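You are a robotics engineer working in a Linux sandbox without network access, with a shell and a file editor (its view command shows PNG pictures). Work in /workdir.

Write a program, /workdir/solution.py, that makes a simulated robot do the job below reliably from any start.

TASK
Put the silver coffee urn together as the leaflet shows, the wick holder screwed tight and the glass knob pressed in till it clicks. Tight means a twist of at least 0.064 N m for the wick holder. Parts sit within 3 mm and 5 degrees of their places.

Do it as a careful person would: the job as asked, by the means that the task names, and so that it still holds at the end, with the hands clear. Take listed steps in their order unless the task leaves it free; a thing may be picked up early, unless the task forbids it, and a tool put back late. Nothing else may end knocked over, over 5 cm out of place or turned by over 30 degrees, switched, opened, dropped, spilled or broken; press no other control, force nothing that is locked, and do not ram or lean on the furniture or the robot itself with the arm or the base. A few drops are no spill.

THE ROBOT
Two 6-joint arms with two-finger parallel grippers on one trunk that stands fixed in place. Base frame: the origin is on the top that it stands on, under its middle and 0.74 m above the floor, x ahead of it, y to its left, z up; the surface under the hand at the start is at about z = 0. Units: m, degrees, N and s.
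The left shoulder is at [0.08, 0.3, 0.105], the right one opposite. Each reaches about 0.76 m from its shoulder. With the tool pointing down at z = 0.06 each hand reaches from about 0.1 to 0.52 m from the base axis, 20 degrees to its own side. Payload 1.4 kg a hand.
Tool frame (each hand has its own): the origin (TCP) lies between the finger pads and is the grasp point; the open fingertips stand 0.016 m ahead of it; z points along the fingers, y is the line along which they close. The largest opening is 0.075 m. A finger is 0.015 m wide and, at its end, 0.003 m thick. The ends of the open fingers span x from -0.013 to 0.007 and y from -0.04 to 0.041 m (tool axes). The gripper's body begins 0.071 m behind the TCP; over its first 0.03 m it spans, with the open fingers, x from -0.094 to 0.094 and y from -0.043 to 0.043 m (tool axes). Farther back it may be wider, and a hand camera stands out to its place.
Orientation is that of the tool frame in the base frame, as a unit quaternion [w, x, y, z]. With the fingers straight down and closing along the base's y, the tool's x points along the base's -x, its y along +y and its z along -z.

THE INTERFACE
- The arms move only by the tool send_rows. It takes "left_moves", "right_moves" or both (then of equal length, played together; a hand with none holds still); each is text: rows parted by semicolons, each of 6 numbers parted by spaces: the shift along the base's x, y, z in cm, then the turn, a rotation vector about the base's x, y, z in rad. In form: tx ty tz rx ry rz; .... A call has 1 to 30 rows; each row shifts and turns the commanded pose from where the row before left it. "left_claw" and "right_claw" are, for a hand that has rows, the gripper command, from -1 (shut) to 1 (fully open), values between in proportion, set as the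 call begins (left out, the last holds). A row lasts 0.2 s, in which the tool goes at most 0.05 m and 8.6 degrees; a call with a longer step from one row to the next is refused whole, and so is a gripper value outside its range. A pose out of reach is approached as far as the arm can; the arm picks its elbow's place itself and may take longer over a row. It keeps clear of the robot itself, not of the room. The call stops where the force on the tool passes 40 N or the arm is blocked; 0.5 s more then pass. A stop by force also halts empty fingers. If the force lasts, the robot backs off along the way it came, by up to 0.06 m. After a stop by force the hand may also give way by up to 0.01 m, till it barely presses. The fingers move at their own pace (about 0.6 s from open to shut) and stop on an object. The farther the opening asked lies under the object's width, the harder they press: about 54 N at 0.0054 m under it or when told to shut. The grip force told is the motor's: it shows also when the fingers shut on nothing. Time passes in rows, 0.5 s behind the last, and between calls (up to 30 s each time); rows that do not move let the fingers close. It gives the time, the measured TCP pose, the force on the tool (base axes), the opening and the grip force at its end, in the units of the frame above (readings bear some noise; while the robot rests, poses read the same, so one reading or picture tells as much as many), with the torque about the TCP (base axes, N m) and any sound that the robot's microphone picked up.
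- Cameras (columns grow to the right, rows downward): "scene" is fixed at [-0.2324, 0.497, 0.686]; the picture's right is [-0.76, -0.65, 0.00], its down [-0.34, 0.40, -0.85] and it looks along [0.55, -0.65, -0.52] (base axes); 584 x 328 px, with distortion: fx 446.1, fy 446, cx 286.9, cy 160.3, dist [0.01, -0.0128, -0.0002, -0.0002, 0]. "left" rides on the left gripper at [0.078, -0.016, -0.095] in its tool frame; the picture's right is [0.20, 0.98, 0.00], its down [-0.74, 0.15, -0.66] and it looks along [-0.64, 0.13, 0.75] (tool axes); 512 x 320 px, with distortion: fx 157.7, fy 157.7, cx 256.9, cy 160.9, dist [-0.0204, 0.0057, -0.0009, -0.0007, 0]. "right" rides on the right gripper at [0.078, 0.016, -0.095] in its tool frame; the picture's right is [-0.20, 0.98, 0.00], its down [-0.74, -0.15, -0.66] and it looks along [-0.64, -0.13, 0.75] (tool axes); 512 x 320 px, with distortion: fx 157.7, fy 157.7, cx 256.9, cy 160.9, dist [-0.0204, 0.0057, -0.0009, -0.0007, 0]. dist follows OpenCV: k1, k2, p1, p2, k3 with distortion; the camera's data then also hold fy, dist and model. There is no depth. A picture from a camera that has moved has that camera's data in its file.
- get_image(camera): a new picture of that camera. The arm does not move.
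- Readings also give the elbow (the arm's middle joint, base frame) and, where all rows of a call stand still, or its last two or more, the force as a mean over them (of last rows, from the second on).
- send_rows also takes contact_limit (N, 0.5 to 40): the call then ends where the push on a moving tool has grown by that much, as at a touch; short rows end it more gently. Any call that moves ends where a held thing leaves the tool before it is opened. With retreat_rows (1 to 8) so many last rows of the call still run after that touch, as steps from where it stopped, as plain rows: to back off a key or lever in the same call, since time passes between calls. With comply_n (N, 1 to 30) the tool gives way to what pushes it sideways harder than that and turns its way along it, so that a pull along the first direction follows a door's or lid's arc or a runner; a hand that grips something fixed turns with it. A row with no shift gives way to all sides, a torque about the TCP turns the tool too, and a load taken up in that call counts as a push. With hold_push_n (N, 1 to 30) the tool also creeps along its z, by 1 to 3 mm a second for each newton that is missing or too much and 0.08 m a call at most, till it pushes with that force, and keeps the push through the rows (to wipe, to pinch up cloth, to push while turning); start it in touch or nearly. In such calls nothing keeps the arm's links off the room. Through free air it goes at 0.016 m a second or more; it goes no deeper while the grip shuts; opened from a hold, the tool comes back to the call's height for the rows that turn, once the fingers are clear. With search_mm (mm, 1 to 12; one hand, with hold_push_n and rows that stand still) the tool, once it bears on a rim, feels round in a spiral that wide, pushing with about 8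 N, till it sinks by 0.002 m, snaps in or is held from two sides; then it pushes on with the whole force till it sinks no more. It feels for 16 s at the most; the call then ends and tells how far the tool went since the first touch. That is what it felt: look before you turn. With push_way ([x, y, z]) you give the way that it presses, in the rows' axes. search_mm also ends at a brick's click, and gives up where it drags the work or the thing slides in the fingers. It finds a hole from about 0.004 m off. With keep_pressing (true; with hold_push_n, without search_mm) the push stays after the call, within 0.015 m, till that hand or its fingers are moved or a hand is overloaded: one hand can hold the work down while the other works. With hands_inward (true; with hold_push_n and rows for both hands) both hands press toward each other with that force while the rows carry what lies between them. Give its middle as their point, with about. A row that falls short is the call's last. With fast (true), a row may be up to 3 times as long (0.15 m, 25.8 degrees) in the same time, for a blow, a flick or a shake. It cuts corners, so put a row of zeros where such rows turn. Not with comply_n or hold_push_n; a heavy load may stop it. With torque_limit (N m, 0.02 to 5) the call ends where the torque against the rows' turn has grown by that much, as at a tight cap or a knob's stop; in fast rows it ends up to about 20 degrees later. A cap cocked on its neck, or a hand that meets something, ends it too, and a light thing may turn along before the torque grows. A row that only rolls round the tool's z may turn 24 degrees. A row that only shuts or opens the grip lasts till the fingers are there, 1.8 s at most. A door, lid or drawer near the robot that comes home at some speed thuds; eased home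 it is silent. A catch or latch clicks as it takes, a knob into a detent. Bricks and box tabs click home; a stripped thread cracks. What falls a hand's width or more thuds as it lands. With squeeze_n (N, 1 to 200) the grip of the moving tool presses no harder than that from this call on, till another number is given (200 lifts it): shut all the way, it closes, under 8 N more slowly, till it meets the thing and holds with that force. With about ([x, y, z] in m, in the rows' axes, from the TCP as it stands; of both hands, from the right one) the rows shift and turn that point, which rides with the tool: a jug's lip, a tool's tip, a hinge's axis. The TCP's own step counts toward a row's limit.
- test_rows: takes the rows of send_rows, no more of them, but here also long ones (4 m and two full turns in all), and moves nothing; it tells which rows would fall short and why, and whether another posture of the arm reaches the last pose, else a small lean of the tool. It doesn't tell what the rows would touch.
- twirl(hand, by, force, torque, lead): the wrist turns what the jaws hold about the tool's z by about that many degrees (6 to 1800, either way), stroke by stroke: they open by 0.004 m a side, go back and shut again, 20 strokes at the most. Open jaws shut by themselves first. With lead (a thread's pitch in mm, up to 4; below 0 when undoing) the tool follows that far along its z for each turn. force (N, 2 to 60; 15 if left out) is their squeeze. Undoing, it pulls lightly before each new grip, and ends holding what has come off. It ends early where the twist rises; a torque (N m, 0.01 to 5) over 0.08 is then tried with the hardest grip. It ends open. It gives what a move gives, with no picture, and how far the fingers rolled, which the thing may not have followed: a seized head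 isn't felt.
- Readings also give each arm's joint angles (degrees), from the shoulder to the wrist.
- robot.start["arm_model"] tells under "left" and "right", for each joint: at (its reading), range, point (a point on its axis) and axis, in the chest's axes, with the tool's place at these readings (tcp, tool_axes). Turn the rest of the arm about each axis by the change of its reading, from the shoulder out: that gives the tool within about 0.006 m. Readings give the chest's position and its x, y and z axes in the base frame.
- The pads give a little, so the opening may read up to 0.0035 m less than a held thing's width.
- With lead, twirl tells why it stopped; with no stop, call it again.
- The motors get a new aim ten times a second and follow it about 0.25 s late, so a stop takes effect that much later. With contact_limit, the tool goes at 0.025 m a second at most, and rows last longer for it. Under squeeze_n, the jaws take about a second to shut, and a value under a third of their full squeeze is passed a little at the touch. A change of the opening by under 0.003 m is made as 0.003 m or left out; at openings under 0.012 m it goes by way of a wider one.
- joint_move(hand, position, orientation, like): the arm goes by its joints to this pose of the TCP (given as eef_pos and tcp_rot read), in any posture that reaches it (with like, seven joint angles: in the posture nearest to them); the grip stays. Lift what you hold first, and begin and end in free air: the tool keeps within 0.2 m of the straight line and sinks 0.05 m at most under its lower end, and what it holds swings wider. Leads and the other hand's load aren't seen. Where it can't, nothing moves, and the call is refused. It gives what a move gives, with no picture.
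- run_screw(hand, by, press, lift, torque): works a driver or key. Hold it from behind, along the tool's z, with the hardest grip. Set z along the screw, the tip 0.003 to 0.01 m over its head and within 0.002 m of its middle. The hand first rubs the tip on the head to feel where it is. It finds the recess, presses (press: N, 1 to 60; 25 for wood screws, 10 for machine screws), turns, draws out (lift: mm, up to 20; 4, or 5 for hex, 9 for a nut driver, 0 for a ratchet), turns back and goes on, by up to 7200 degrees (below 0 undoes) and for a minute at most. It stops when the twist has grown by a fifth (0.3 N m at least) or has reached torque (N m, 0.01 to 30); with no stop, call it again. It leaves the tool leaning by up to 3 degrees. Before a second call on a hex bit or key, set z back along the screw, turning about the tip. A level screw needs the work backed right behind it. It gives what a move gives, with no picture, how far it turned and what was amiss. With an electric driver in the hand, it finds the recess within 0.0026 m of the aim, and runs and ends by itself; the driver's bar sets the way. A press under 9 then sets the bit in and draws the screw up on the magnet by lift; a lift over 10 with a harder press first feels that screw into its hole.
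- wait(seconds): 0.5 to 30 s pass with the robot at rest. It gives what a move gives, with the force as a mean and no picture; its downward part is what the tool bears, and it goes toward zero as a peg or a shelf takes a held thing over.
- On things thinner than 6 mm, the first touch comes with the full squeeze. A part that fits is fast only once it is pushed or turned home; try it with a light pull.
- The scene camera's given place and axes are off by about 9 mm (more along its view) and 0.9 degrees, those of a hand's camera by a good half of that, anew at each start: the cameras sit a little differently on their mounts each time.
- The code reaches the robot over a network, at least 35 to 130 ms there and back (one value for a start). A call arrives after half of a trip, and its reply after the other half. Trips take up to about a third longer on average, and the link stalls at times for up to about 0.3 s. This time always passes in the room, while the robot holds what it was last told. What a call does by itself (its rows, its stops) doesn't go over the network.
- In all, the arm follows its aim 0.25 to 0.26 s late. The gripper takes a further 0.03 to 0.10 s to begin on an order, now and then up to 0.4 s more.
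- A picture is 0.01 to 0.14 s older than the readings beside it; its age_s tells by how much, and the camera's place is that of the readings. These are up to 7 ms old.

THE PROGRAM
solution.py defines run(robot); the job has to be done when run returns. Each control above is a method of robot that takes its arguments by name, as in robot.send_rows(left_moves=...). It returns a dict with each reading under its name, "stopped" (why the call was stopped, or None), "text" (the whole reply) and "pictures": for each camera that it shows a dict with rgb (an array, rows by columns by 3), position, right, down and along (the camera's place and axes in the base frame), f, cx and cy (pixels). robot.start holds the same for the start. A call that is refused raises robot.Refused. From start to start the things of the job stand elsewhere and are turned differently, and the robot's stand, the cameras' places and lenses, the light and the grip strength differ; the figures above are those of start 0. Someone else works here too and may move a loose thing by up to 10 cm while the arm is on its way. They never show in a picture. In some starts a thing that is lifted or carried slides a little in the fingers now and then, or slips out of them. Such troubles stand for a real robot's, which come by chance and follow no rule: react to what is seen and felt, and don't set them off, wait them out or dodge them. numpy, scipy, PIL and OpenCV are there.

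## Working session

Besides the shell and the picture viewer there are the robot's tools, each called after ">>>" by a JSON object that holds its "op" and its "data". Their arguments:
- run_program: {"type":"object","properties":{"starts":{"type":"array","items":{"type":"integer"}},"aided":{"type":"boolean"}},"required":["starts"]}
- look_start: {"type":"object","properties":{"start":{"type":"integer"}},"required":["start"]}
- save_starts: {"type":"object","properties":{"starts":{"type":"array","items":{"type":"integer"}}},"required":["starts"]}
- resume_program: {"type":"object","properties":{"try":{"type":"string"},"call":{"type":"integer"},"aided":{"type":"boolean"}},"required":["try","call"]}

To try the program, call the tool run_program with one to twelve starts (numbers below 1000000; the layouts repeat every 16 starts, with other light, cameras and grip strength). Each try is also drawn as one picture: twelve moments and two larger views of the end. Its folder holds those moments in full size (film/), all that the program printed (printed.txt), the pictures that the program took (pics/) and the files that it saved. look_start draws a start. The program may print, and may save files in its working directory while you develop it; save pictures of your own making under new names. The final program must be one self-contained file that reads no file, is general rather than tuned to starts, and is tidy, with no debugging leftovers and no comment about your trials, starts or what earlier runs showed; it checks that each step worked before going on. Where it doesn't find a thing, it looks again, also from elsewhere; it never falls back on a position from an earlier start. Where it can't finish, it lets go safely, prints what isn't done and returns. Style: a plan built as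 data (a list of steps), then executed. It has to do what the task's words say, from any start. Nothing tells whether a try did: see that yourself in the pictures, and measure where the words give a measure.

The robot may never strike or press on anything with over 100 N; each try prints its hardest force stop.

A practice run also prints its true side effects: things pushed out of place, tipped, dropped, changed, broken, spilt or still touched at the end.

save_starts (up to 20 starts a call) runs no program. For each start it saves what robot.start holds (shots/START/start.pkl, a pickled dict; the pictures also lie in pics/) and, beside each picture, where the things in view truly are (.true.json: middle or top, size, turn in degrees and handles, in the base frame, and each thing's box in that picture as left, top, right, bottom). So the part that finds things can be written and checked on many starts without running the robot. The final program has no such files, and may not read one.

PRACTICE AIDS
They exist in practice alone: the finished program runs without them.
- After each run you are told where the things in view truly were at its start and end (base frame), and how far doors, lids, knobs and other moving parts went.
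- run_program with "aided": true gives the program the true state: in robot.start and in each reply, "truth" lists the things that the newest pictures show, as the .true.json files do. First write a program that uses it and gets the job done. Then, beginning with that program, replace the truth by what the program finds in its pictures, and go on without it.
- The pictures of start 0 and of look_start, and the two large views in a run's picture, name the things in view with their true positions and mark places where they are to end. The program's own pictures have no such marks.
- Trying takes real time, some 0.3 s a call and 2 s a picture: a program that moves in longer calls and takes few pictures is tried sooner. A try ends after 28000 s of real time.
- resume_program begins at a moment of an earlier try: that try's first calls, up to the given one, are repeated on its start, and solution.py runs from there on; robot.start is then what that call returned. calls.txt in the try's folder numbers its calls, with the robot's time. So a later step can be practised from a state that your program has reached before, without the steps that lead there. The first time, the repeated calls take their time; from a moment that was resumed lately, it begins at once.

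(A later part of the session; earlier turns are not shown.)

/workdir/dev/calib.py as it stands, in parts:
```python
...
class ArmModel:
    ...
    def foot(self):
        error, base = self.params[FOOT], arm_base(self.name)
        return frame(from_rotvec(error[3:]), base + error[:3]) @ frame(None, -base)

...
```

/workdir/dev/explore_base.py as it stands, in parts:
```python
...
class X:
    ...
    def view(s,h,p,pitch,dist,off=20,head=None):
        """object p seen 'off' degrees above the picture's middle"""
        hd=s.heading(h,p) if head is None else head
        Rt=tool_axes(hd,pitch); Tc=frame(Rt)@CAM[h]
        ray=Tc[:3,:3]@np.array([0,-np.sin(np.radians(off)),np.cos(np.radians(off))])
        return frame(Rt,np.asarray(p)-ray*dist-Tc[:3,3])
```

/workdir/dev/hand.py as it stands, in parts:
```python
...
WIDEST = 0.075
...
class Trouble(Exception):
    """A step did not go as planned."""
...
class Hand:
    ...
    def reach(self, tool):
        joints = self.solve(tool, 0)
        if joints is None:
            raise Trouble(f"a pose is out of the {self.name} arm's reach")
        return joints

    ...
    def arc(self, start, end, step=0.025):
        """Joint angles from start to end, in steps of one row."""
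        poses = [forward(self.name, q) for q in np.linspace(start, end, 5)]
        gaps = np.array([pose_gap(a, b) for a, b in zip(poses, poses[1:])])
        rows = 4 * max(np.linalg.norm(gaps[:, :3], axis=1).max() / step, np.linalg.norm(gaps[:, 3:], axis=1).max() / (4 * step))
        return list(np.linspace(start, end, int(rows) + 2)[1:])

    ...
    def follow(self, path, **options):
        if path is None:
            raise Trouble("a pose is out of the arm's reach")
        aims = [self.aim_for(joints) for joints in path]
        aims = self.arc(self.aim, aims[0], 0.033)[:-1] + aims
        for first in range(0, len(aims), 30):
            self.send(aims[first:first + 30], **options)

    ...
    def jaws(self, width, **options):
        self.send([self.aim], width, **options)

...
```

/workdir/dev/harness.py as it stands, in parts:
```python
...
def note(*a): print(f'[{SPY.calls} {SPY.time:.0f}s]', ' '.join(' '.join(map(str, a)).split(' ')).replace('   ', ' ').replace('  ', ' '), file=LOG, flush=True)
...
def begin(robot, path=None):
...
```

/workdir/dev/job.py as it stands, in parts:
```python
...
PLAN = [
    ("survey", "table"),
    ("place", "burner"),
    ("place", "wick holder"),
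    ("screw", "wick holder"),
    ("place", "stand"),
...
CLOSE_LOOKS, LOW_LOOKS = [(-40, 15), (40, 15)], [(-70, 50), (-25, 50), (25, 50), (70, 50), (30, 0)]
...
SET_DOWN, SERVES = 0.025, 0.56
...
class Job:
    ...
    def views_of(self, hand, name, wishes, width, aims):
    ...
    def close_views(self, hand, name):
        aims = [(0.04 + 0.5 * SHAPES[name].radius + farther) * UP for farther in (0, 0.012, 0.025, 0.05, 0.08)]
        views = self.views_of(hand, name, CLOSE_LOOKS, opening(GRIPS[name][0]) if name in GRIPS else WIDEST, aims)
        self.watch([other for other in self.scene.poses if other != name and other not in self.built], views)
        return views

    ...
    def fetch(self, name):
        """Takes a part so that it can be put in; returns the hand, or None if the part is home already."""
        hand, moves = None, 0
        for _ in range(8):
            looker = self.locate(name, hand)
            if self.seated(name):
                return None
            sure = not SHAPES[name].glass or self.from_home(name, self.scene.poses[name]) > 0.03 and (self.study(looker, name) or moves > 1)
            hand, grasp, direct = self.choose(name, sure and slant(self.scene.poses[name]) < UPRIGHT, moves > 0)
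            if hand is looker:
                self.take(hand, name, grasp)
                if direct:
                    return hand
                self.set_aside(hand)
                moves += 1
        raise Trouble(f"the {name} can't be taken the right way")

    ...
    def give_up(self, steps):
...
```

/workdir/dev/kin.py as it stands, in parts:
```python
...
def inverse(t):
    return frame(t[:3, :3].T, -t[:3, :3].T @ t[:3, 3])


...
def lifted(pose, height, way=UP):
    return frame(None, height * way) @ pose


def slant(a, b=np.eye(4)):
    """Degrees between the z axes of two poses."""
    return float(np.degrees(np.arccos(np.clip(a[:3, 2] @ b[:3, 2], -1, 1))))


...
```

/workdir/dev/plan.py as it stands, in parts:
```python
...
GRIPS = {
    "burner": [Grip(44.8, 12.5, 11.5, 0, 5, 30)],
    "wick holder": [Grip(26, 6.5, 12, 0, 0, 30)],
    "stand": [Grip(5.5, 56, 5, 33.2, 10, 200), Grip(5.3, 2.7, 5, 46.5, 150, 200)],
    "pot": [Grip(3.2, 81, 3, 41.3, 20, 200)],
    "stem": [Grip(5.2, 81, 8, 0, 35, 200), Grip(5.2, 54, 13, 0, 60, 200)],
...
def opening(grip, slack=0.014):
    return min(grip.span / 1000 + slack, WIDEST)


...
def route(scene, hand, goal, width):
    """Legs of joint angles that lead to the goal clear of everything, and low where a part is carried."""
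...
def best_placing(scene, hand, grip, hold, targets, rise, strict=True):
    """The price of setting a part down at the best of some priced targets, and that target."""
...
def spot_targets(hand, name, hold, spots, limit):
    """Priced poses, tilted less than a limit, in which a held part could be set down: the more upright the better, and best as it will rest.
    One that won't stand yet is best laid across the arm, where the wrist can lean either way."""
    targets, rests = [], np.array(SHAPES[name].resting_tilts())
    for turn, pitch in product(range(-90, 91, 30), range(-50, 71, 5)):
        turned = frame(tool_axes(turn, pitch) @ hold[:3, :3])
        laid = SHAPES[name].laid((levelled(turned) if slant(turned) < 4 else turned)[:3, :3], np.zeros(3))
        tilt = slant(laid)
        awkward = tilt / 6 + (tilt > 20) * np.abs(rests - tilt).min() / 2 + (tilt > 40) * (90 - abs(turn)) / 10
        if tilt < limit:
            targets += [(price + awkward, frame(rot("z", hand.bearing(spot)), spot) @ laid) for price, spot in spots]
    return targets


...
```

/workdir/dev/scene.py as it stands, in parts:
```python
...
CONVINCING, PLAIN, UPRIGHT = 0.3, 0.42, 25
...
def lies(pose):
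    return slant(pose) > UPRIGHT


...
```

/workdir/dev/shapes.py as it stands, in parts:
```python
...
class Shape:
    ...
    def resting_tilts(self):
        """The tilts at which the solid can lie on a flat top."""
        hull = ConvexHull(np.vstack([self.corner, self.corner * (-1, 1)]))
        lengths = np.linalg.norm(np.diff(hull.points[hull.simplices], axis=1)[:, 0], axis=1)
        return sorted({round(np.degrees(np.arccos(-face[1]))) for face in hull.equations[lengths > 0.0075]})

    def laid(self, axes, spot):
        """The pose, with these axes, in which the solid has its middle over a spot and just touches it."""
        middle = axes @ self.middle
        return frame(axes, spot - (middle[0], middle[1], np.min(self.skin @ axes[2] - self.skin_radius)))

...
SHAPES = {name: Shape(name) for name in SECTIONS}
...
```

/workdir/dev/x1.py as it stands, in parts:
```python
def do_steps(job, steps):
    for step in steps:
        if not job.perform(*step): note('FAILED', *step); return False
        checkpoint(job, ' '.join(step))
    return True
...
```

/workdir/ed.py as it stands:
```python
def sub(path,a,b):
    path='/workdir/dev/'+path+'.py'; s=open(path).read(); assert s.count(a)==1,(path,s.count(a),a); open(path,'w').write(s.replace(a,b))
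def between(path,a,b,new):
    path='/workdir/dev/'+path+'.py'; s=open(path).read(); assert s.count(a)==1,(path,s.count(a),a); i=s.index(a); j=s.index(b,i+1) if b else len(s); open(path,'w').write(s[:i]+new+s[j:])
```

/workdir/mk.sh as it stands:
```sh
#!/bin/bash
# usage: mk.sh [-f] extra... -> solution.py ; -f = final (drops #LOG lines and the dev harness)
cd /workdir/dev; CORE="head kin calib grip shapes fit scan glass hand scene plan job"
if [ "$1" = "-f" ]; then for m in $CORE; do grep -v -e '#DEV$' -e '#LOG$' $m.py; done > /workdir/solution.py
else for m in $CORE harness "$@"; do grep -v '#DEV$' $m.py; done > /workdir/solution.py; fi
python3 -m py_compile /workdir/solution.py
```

```bash
cd /workdir; python3 - <<'E'
from ed import *
sub('job', '''        views = self.views_of(hand, name, CLOSE_LOOKS, opening(GRIPS[name][0]) if name in GRIPS else WIDEST, aims)
''', '''        looks = CLOSE_LOOKS + [(25 * (self.attempt % 3 - 1), 45)] * (self.attempt > 0 or lies(self.scene.poses[name]))
        views = self.views_of(hand, name, looks, opening(GRIPS[name][0]) if name in GRIPS else WIDEST, aims)
''')
sub('job', 'sure and slant(self.scene.poses[name]) < UPRIGHT, moves > 0', 'sure and not lies(self.scene.poses[name]), moves > 0')
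sub('shapes', '''    def laid(self, axes, spot):''', '''    def safe_tilt(self):
        """The tilt from which the solid surely settles on its foot."""
        return max(20, 0.7 * np.degrees(np.arctan2(self.corner[self.corner[:, 1] < 0.001, 0].max(), self.height / 2)))

    def laid(self, axes, spot):''')
sub('plan', 'targets, rests = [], np.array(SHAPES[name].resting_tilts())', 'targets, rests, safe = [], np.array(SHAPES[name].resting_tilts()), SHAPES[name].safe_tilt()')
sub('plan', 'awkward = tilt / 6 + (tilt > 20) * np.abs(rests - tilt).min() / 2 + (tilt > 40) * (90 - abs(turn)) / 10',
            'awkward = tilt / 6 + (tilt > safe) * (np.abs(rests - tilt).min() / 2 + (tilt > 40) * (90 - abs(turn)) / 10)')
E
for f in s1 s3 s5; do echo "--- $f"; cut -c1-200 $f.py | head -24; done
```

```text
--- s1
from sim import *
import glob
LOGS=[]; import scene as sc_; sc_.note=lambda *a: LOGS.append(a)
runs=sorted(sum((glob.glob('runs/%s_*'%k) for k in (sys.argv[2:] or ['019','021'])),[]))
for run in runs[int(sys.argv[1])::2]:
    t=time.time(); job,S=surveyed(run,True)
    err={n:(middle_of(n,p)-S['truth'][TRUE[n]]['centre'])*1000 for n,p in job.scene.poses.items() if TRUE[n] in S['truth']}
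    print(run[5:],'%.0fs'%(time.time()-t),'missing',[n for n in BY_SIZE if n not in job.scene.poses],'wrong',[n for n,e in err.items() if np.linalg.norm(e)>35],'places',len(job.places),[(a[1][:4],a[4]
--- s3
"""plan the whole job offline, with teleporting arms"""
from sim import *
import glob
QUIET[0]=True
def go(job,hand,q,width=None):
    legs=route(job.scene,hand,q,max(width or 0,hand.width)); top=max([hand.pose_at(j)[2,3] for a,b in zip([hand.joints]+legs,legs) for j in hand.arc(a,b)])
    teleport(hand,q,width); job.legs.append((len(legs),top))
def steer(hand,goal): teleport(hand,hand.reach(goal))
Job.go=go; Hand.steer=steer; Hand.look=lambda h:None; Job.watch=lambda *a:None
def take(job,hand,name,grasp):
    pose=job.scene.poses[name]; job.go(hand,hand.reach(approach(pose,grasp,HOVER)),opening(grasp.grip)); teleport(hand,hand.reach(approach(pose,grasp,0)),grasp.grip.span/1000)
    hand.grip=grasp.grip; hand.held,hand.hold=name,inverse(grasp_pose(grasp)); job.scene.poses.pop(name); job.back_off(hand)
def drop(job,hand,target):
    teleport(hand,hand.reach(target@inverse(hand.hold)),opening(hand.grip,.009)); job.scene.put(hand.held,target); hand.held=None; job.back_off(hand)
def settle(name,pose):
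    t=slant(pose); tilts=np.array(SHAPES[name].resting_tilts()); r=tilts[np.abs(tilts-t).argmin()]
    if t<20: r=0
    b=np.degrees(np.arctan2(pose[1,2],pose[0,2])); ax=rot('z',b)@rot('y',r-t)@rot('z',-b)@pose[:3,:3]
    low=apply(pose,SHAPES[name].skin)[:,2].min()
    return SHAPES[name].laid(ax,np.r_[middle_of(name,pose)[:2],low])
def do(job,name,verbose=False):
    out=name[:4]; hand=None
    for k in range(6):
        looker=hand or min(job.hands_for(name),key=lambda h:h.distance(job.scene.poses[name])>SERVES); job.close_views(looker,name)
--- s5
from s3 import *
import copy as cp
job,S=surveyed('runs/021_start43' if sys.argv[1]=='0' else 'runs/021_start48'); job.legs=[]; rng=np.random.default_rng(int(sys.argv[1]))
for a,name in PLAN:
    if a!='place': continue
    start=job.scene.poses[name]; keep=dict(job.scene.poses); built=list(job.built); qs=[h.joints for h in job.hands]
    def reset():
        job.scene.poses=dict(keep); job.built=list(built)
        for h,q in zip(job.hands,qs): h.held=None; teleport(h,q,.04)
    for tilt in SHAPES[name].resting_tilts():
        if tilt<10 or (name,tilt) in (('pot',40),('pot',71),('pot',88)): continue
        res=[]
        for k in range(4 if tilt<180 else 1):
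            reset()
            while True:
                u=rng.uniform(0,.6); spot=start[:3,3]*(1-u)+u*keep['plinth'][:3,3]+rng.normal(0,.02,3); spot[2]=job.scene.table+BOARD
                b=rng.uniform(0,360); pose=SHAPES[name].laid(rot('z',b)@rot('y',tilt)@rot('z',rng.uniform(0,360)),spot)
                if job.scene.clearance(name,pose)>.01: break
            job.scene.put(name,pose); t=time.time()
            try: r=do(job,name)
            except Trouble as e: r='!!'+str(e)[:16]
            import re
            res.append('b%d %s %.0fs'%(wrap(b-job.hands_for('plinth')[0].bearing(spot)) if name=='knob' else wrap(b-job.busy.bearing(spot)),re.sub(r'\[.*?\]|\(.*?\)','',r[4:] if r[0]!='!' else r),time
        print(name,tilt,' | '.join(res),flush=True)
```

```bash
cd /workdir; export OMP_NUM_THREADS=1 OPENBLAS_NUM_THREADS=1; (timeout 560 python3 s1.py 0 030 027 > /tmp/s1a.txt 2>&1 &) ; timeout 560 python3 s1.py 1 030 027 > /tmp/s1b.txt 2>&1; sleep 10; cut -c1-250 /tmp/s1a.txt /tmp/s1b.txt
```

```text
027_start112 28s missing [] wrong [] places 8 [] [[0.87, 0.87, 0.08, 0.08, 0.0]] 
027_start113 27s missing [] wrong [] places 6 [] [[0.84, 0.83, 0.13, 0.12, 0.14]] 
Traceback (most recent call last):
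  File "/workdir/s1.py", line 6, in <module>
    t=time.time(); job,S=surveyed(run,True)
                         ~~~~~~~~^^^^^^^^^^
  File "/workdir/sim.py", line 32, in surveyed
    S=pickle.load(open(run+'/survey.pkl','rb')); job=bare(S['arms']); cache='/tmp/stock_'+os.path.basename(run)+'.pkl'
                  ~~~~^^^^^^^^^^^^^^^^^^^^^^^^
FileNotFoundError: [Errno 2] No such file or directory: 'runs/027_start115/survey.pkl'
```

```bash
cd /workdir; sed -i "s/^for run in runs\[/runs=[r for r in runs if os.path.exists(r+'\/survey.pkl')]\nfor run in runs[/" s1.py; export OMP_NUM_THREADS=1 OPENBLAS_NUM_THREADS=1; (timeout 500 python3 s1.py 0 030 027 > /tmp/s1a.txt 2>&1 &) ; timeout 500 python3 s1.py 1 030 027 > /tmp/s1b.txt 2>&1; sleep 35; cut -c1-250 /tmp/s1a.txt /tmp/s1b.txt
```

```text
027_start112 43s missing [] wrong [] places 8 [] [[0.87, 0.87, 0.08, 0.08, 0.0]] 
027_start114 29s missing [] wrong [] places 8 [] [[0.84, 0.85, 0.12, 0.07, 0.14]] 
027_start117 26s missing [] wrong [] places 7 [] [[0.86, 0.86, 0.87, 0.14, 0.08]] 
027_start124 27s missing [] wrong [] places 7 [] [[0.63, 0.62, 0.12, 0.11, 0.11]] 
030_start129 26s missing [] wrong [] places 7 [] [[0.84, 0.84, 0.12, 0.13, 0.08]] 
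030_start131 28s missing [] wrong [] places 8 [] [[0.84, 0.84, 0.13, 0.12, 0.09]] 
030_start134 27s missing [] wrong [] places 8 [('plin', 1.0, 0.44)] [[0.75, 0.76, 0.11, 0.08, 0.11]] 
030_start138 29s missing [] wrong [] places 9 [] [[0.86, 0.87, 0.04, 0.07, 0.07]] 
030_start141 24s missing [] wrong [] places 7 [] [[0.86, 0.86, 0.86, 0.86, 0.08]] 
027_start113 43s missing [] wrong [] places 6 [] [[0.84, 0.83, 0.13, 0.12, 0.14]] 
027_start116 29s missing [] wrong [] places 8 [] [[0.87, 0.87, 0.08, 0.12, 0.08]] 
027_start119 26s missing [] wrong [] places 8 [] [[0.85, 0.85, 0.14, 0.13, 0.16]] 
030_start128 29s missing [] wrong [] places 8 [] [[0.87, 0.87, 0.08, 0.12, 0.03]] 
030_start130 27s missing [] wrong [] places 8 [] [[0.87, 0.86, 0.1, 0.12, 0.12]] 
030_start132 27s missing [] wrong [] places 8 [] [[0.87, 0.87, 0.07, 0.17, 0.07]] 
030_start136 27s missing [] wrong [] places 8 [] [[0.87, 0.87, 0.13, 0.12, 0.12]] 
030_start140 27s missing [] wrong [] places 7 [] [[0.78, 0.78, 0.15, 0.12, 0.14]] 
```

```bash
cd /workdir; for f in x5 x6 x7 x8; do echo "--- $f"; cut -c1-190 dev/$f.py; done
```

```text
--- x5
def run(robot):
    job, _ = begin(robot)
    rng = np.random.default_rng(int(1e4 * abs(robot.start['left_eef_pos'][0] + robot.start['right_eef_pos'][1])))
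    out = []
    for hand in job.hands:
        q0 = hand.motors
        for k in range(260):
            inward = rng.uniform(-40, 100); z = rng.uniform(0.01, 0.1) if rng.random() < .6 else rng.uniform(0.1, 0.28); turn = rng.uniform(-80, 80) * rng.random(); pitch = rng.uniform(-35, 
            poses = [hand.polar(inward, r, z, turn, pitch, roll) for r in np.arange(0.40, 0.04, -0.01)]
            qs = [solve_joints(hand.name, p) for p in poses]
            ok = [q is not None and hand.room(q) > 1 for q in qs]
            if not any(ok): continue
            i = ok.index(True); j = i
            while j + 1 < len(ok) and ok[j + 1]: j += 1
            if j - i < 2: continue
            path = [forward(hand.name, q) for q in np.linspace(q0, qs[i], 9)[1:]] + [poses[j]]
            prev = forward(hand.name, q0); rows = []
            for p in path:
                rows.append(' '.join('%.5f' % x for x in pose_gap(p, prev) * np.repeat([100, 1], 3))); prev = p
            try: r = robot.test_rows(**{hand.name + '_moves': ';'.join(rows)})
            except robot.Refused as e: r = {'text': 'REFUSED ' + str(e)}
            out.append((hand.name, poses[i], poses[j], r['text']))
        pickle.dump(out, open('probe.pkl', 'wb'))
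--- x6
def knob_trials(job, count):
    scene = job.scene; name = 'knob'; rng = np.random.default_rng(int(abs(scene.poses['plinth'][0, 3]) * 1e6)); out = []
    peek(name); off = middle_of(name, scene.poses[name]) - SPY.truth[TRUE[name]]['centre']
    home = scene.poses['plinth'][1, 3] < -0.2
    for k in range(count):
        try:
            peek(name); c = np.array(SPY.truth[TRUE[name]]['centre']) + off
            scene.poses[name] = frame(None, c - 0.0135 * UP); hand = job.hands_by_distance(c)[0]; job.engage(hand); views = []
            for q in stations(scene, hand, name, ((-65, 40), (-20, 40), (25, 40), (70, 40), (0, 10), (0, -30)), WIDEST, 0.016):
                job.go(hand, q, WIDEST); views.append(hand.look())
            fit = Fit(SHAPES[name], scene.poses[name], views, np.r_[[0.01] * 3, [1e-4] * 3], scene.screens(name)); fit = Fit(SHAPES[name], fit.pose, views, np.r_[[0.01] * 3, [1e-4] * 3], sce
            note_fit(job, 'trial', name, fit, views, scene.poses[name])
            if fit.score > 0.25: off = middle_of(name, fit.pose) - SPY.truth[TRUE[name]]['centre']
            c = np.array(SPY.truth[TRUE[name]]['centre']) + off; scene.poses[name] = frame(None, c - 0.0135 * UP)
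            table = scene.table; scene.table = min(table, c[2] - 0.0135 - BOARD)
            way = rng.choice([-1, 1], p=[0.3, 0.7])
            def pick(point, wish, rise):
                opts = []
                for t in range(300):
                    pitch = rng.uniform(-40, 48); tool = frame(tool_axes(hand.bearing(point) + rng.normal(0, 35), pitch), point) @ frame(None, (0.001, 0, -0.011))
                    if strain(scene, hand, tool, rise, 0.046, ignore=[name]) < 5: opts.append((abs(pitch - wish), tool))
                return next(t for _, t in sorted(opts, key=lambda o: o[0]) if allowed(hand, t, rise))
            tool = pick(c, -35 if way > 0 else 45, 0.04)
            job.go(hand, hand.reach(lifted(tool, 0.04)), 0.046); hand.settle(tool, 0.001, 2); hand.grip(0.0, squeeze_n=30); w = hand.width
            job.move(hand, lifted(tool, 0.03))
            bare = rng.random() < 0.25 and not home
            spot = (np.array([0.3, -0.32, 0.0135]) + rng.uniform(-1, 1, 3) * (0.04, 0.02, 0) if bare else np.array([0.3, -0.545 if home else -0.15, 0.0215]) + rng.uniform(-1, 1, 3) * (0.06, 
            scene.table = min(table, spot[2] - 0.0135 - BOARD); scene.poses.pop(name)
            goal = pick(spot, rng.uniform(20, 48) if way > 0 else rng.uniform(-40, 0), 0.03); scene.table = table
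            job.go(hand, hand.reach(lifted(goal, 0.03))); views = [hand.look()]
            hand.settle(lifted(goal, 0.006), 0.001, 2); left = job.descend(hand, goal, 0.006); hand.ease(); hand.grip(0.046); job.move(hand, lifted(goal, 0.04)); hand.trim = np.zeros(6)
            note('TRIAL width %.1f' % (w * 1000), 'pitch %.0f -> %.0f' % (180 - slant(tool), 180 - slant(goal)), 'left %.1f' % (left * 1000), truth_of(name))
        except Exception: note(traceback.format_exc()[-600:])
def run(robot):
    job, _ = begin(robot)
    try:
        job.survey(); checkpoint(job, 'survey')
        for action, name in PLAN[:-2]:
            job.perform(action, name); checkpoint(job, action + ' ' + name)
        note('DONE')
    except Exception: note(traceback.format_exc()[-1200:])
    try: knob_trials(job, 7)
    except Exception: note(traceback.format_exc()[-1200:])
--- x7
def knob_trials(job, count):
    scene = job.scene; name = 'knob'; rng = np.random.default_rng(int(abs(scene.poses['plinth'][0, 3]) * 1e6))
    for k in range(count):
        try:
            hand = job.locate(name); job.study(hand, name); pose = scene.poses[name]
            if slant(pose) > 25 and rng.random() < 0.6:
                hand, grasp, _ = job.choose(name, False); job.take(hand, name, grasp); job.set_aside(hand); note('TRIAL stood up'); continue
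            opts = [(rng.random(), g) for _, g in grasps(name, pose, False) if abs(180 - slant(approach(pose, g, 0))) > 25]
            grasp = cheapest(opts, lambda g: 0 if strain(scene, hand, approach(pose, g, HOVER), approach(pose, g, 0), 0.041) < 5 else np.inf, lambda g: veto(hand, approach(pose, g, HOVER), a
            job.take(hand, name, grasp); wish = rng.choice([50, 60, 90, 125, 170])
            targets = [(abs(slant(t) - wish) / 5 + rng.uniform(0, 3), t) for _, t in spot_targets(hand, name, hand.hold, [s for s in job.spots_for(hand, name) if s[0] < 2], 181)]
            goal = job.carry(hand, targets, SET_DOWN) @ inverse(hand.hold); hand.settle(lifted(goal, 0.012), 0.001, 3); job.descend(hand, goal, 0.012); job.let_go(hand); note('TRIAL tumbled'
        except Trouble as t:
            note('TROUBLE trial', t)
            try: job.free_hands(); job.doubt = False
            except Trouble: pass
def run(robot):
    job, _ = begin(robot)
    try:
        if do_steps(job, PLAN[:-3]): knob_trials(job, 4); checkpoint(job, 'trials'); note('DONE' if do_steps(job, PLAN[-3:]) else '')
    except Exception: note(traceback.format_exc()[-1200:])
--- x8
def run(robot):
    job, _ = begin(robot); rng = np.random.default_rng(int(robot.start['left_eef_pos'][0] * 1e5) + int(robot.start['pictures']['left']['f'] * 1000)); out = []
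    for hand in job.hands:
        hand.follow(hand.arc(hand.joints, hand.solve(hand.polar(-20, 0.25, 0.17, 0, 5), -5)))
    while len(out) < 1100:
        hand = job.hands[len(out) % 2]
        tool = hand.polar(rng.uniform(-30, 100), rng.uniform(0.06, 0.36), rng.uniform(0.02, 0.26), rng.uniform(-100, 100), rng.uniform(-35, 58))
        q = hand.solve(tool, 3)
        if q is None: continue
        wrist = links(hand.name, q)[3][:3, 3]
        if np.linalg.norm((wrist - arm_base(hand.name))[:2]) > 0.2 and np.hypot(*wrist[:2]) > 0.2 and np.hypot(*tool[:2, 3]) > 0.16 and rng.random() < 0.9: continue
        aims = np.linspace(hand.aim, q, 8)[1:]
        try: text = robot.test_rows(**hand.rows(aims)[0])['text']
        except Exception as e: text = 'refused ' + str(e)
        out.append((hand.name, q, text))
    pickle.dump(out, open('probe.pkl', 'wb'))
```

```bash
cd /workdir; grep -H "left the tool" runs/0[23]*/log.txt | grep TROUBLE | cut -c1-90
```

```text
runs/021_start52/log.txt:[194 123s] TROUBLE place burner the left arm has stopped: stopped
runs/021_start52/log.txt:[768 655s] TROUBLE place spreader the right arm has stopped: stop
runs/026_start103/log.txt:[139 147s] TROUBLE place burner the left arm has stopped: stoppe
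runs/026_start110/log.txt:[278 369s] TROUBLE place stand the left arm has stopped: stopped
runs/027_start119/log.txt:[137 137s] TROUBLE place burner the left arm has stopped: stoppe
runs/027_start119/log.txt:[610 765s] TROUBLE place basket the right arm has stopped: stopp
runs/030_start129/log.txt:[111 146s] TROUBLE place burner the left arm has stopped: stoppe
runs/030_start134/log.txt:[111 139s] TROUBLE place burner the left arm has stopped: stoppe
```

```bash
cd /workdir; cat > dev/x10.py <<'E'
_carry = Job.carry
def run(robot):
    job, _ = begin(robot)
    rng = np.random.default_rng(int(robot.start['pictures']['left']['rgb'].sum()))
    drops = ['burner'] + list(rng.choice(['wick holder', 'stand', 'pot', 'stem', 'basket', 'spreader', 'lid', 'knob'], 2, replace=False))
    def carry(self, hand, targets, rise):
        name = hand.held
        if name in drops and rise != SET_DOWN or name == 'burner' and name in drops:
            drops.remove(name)
            price, target = best_placing(self.scene, hand, hand.grip, hand.hold, targets, rise, strict=False)
            legs = [hand.joints] + route(self.scene, hand, hand.reach(lifted(target, rise) @ inverse(hand.hold)), hand.width)
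            path = [q for a, b in zip(legs, legs[1:]) for q in hand.arc(a, b)]
            k = int(len(path) * rng.random()**1.5)
            if k: hand.follow(path[:k])
            note('DROP', name, 'at %d of %d' % (k, len(path)), (hand.tool @ hand.hold)[:3, 3] * 1000)
            with suppress(Trouble): hand.follow(path[k:k + 2] + [path[min(k + 1, len(path) - 1)]] * 2, width=hand.width + 0.008)
            hand.jaws(0.0)
            raise Trouble('dropped on purpose')
        return _carry(self, hand, targets, rise)
    Job.carry = carry
    try: note('DONE' if do_steps(job, PLAN) else job.give_up([]))
    except Exception: note(traceback.format_exc()[-1200:])
E
./mk.sh x1 x10 && echo ok
```

```text
ok
```

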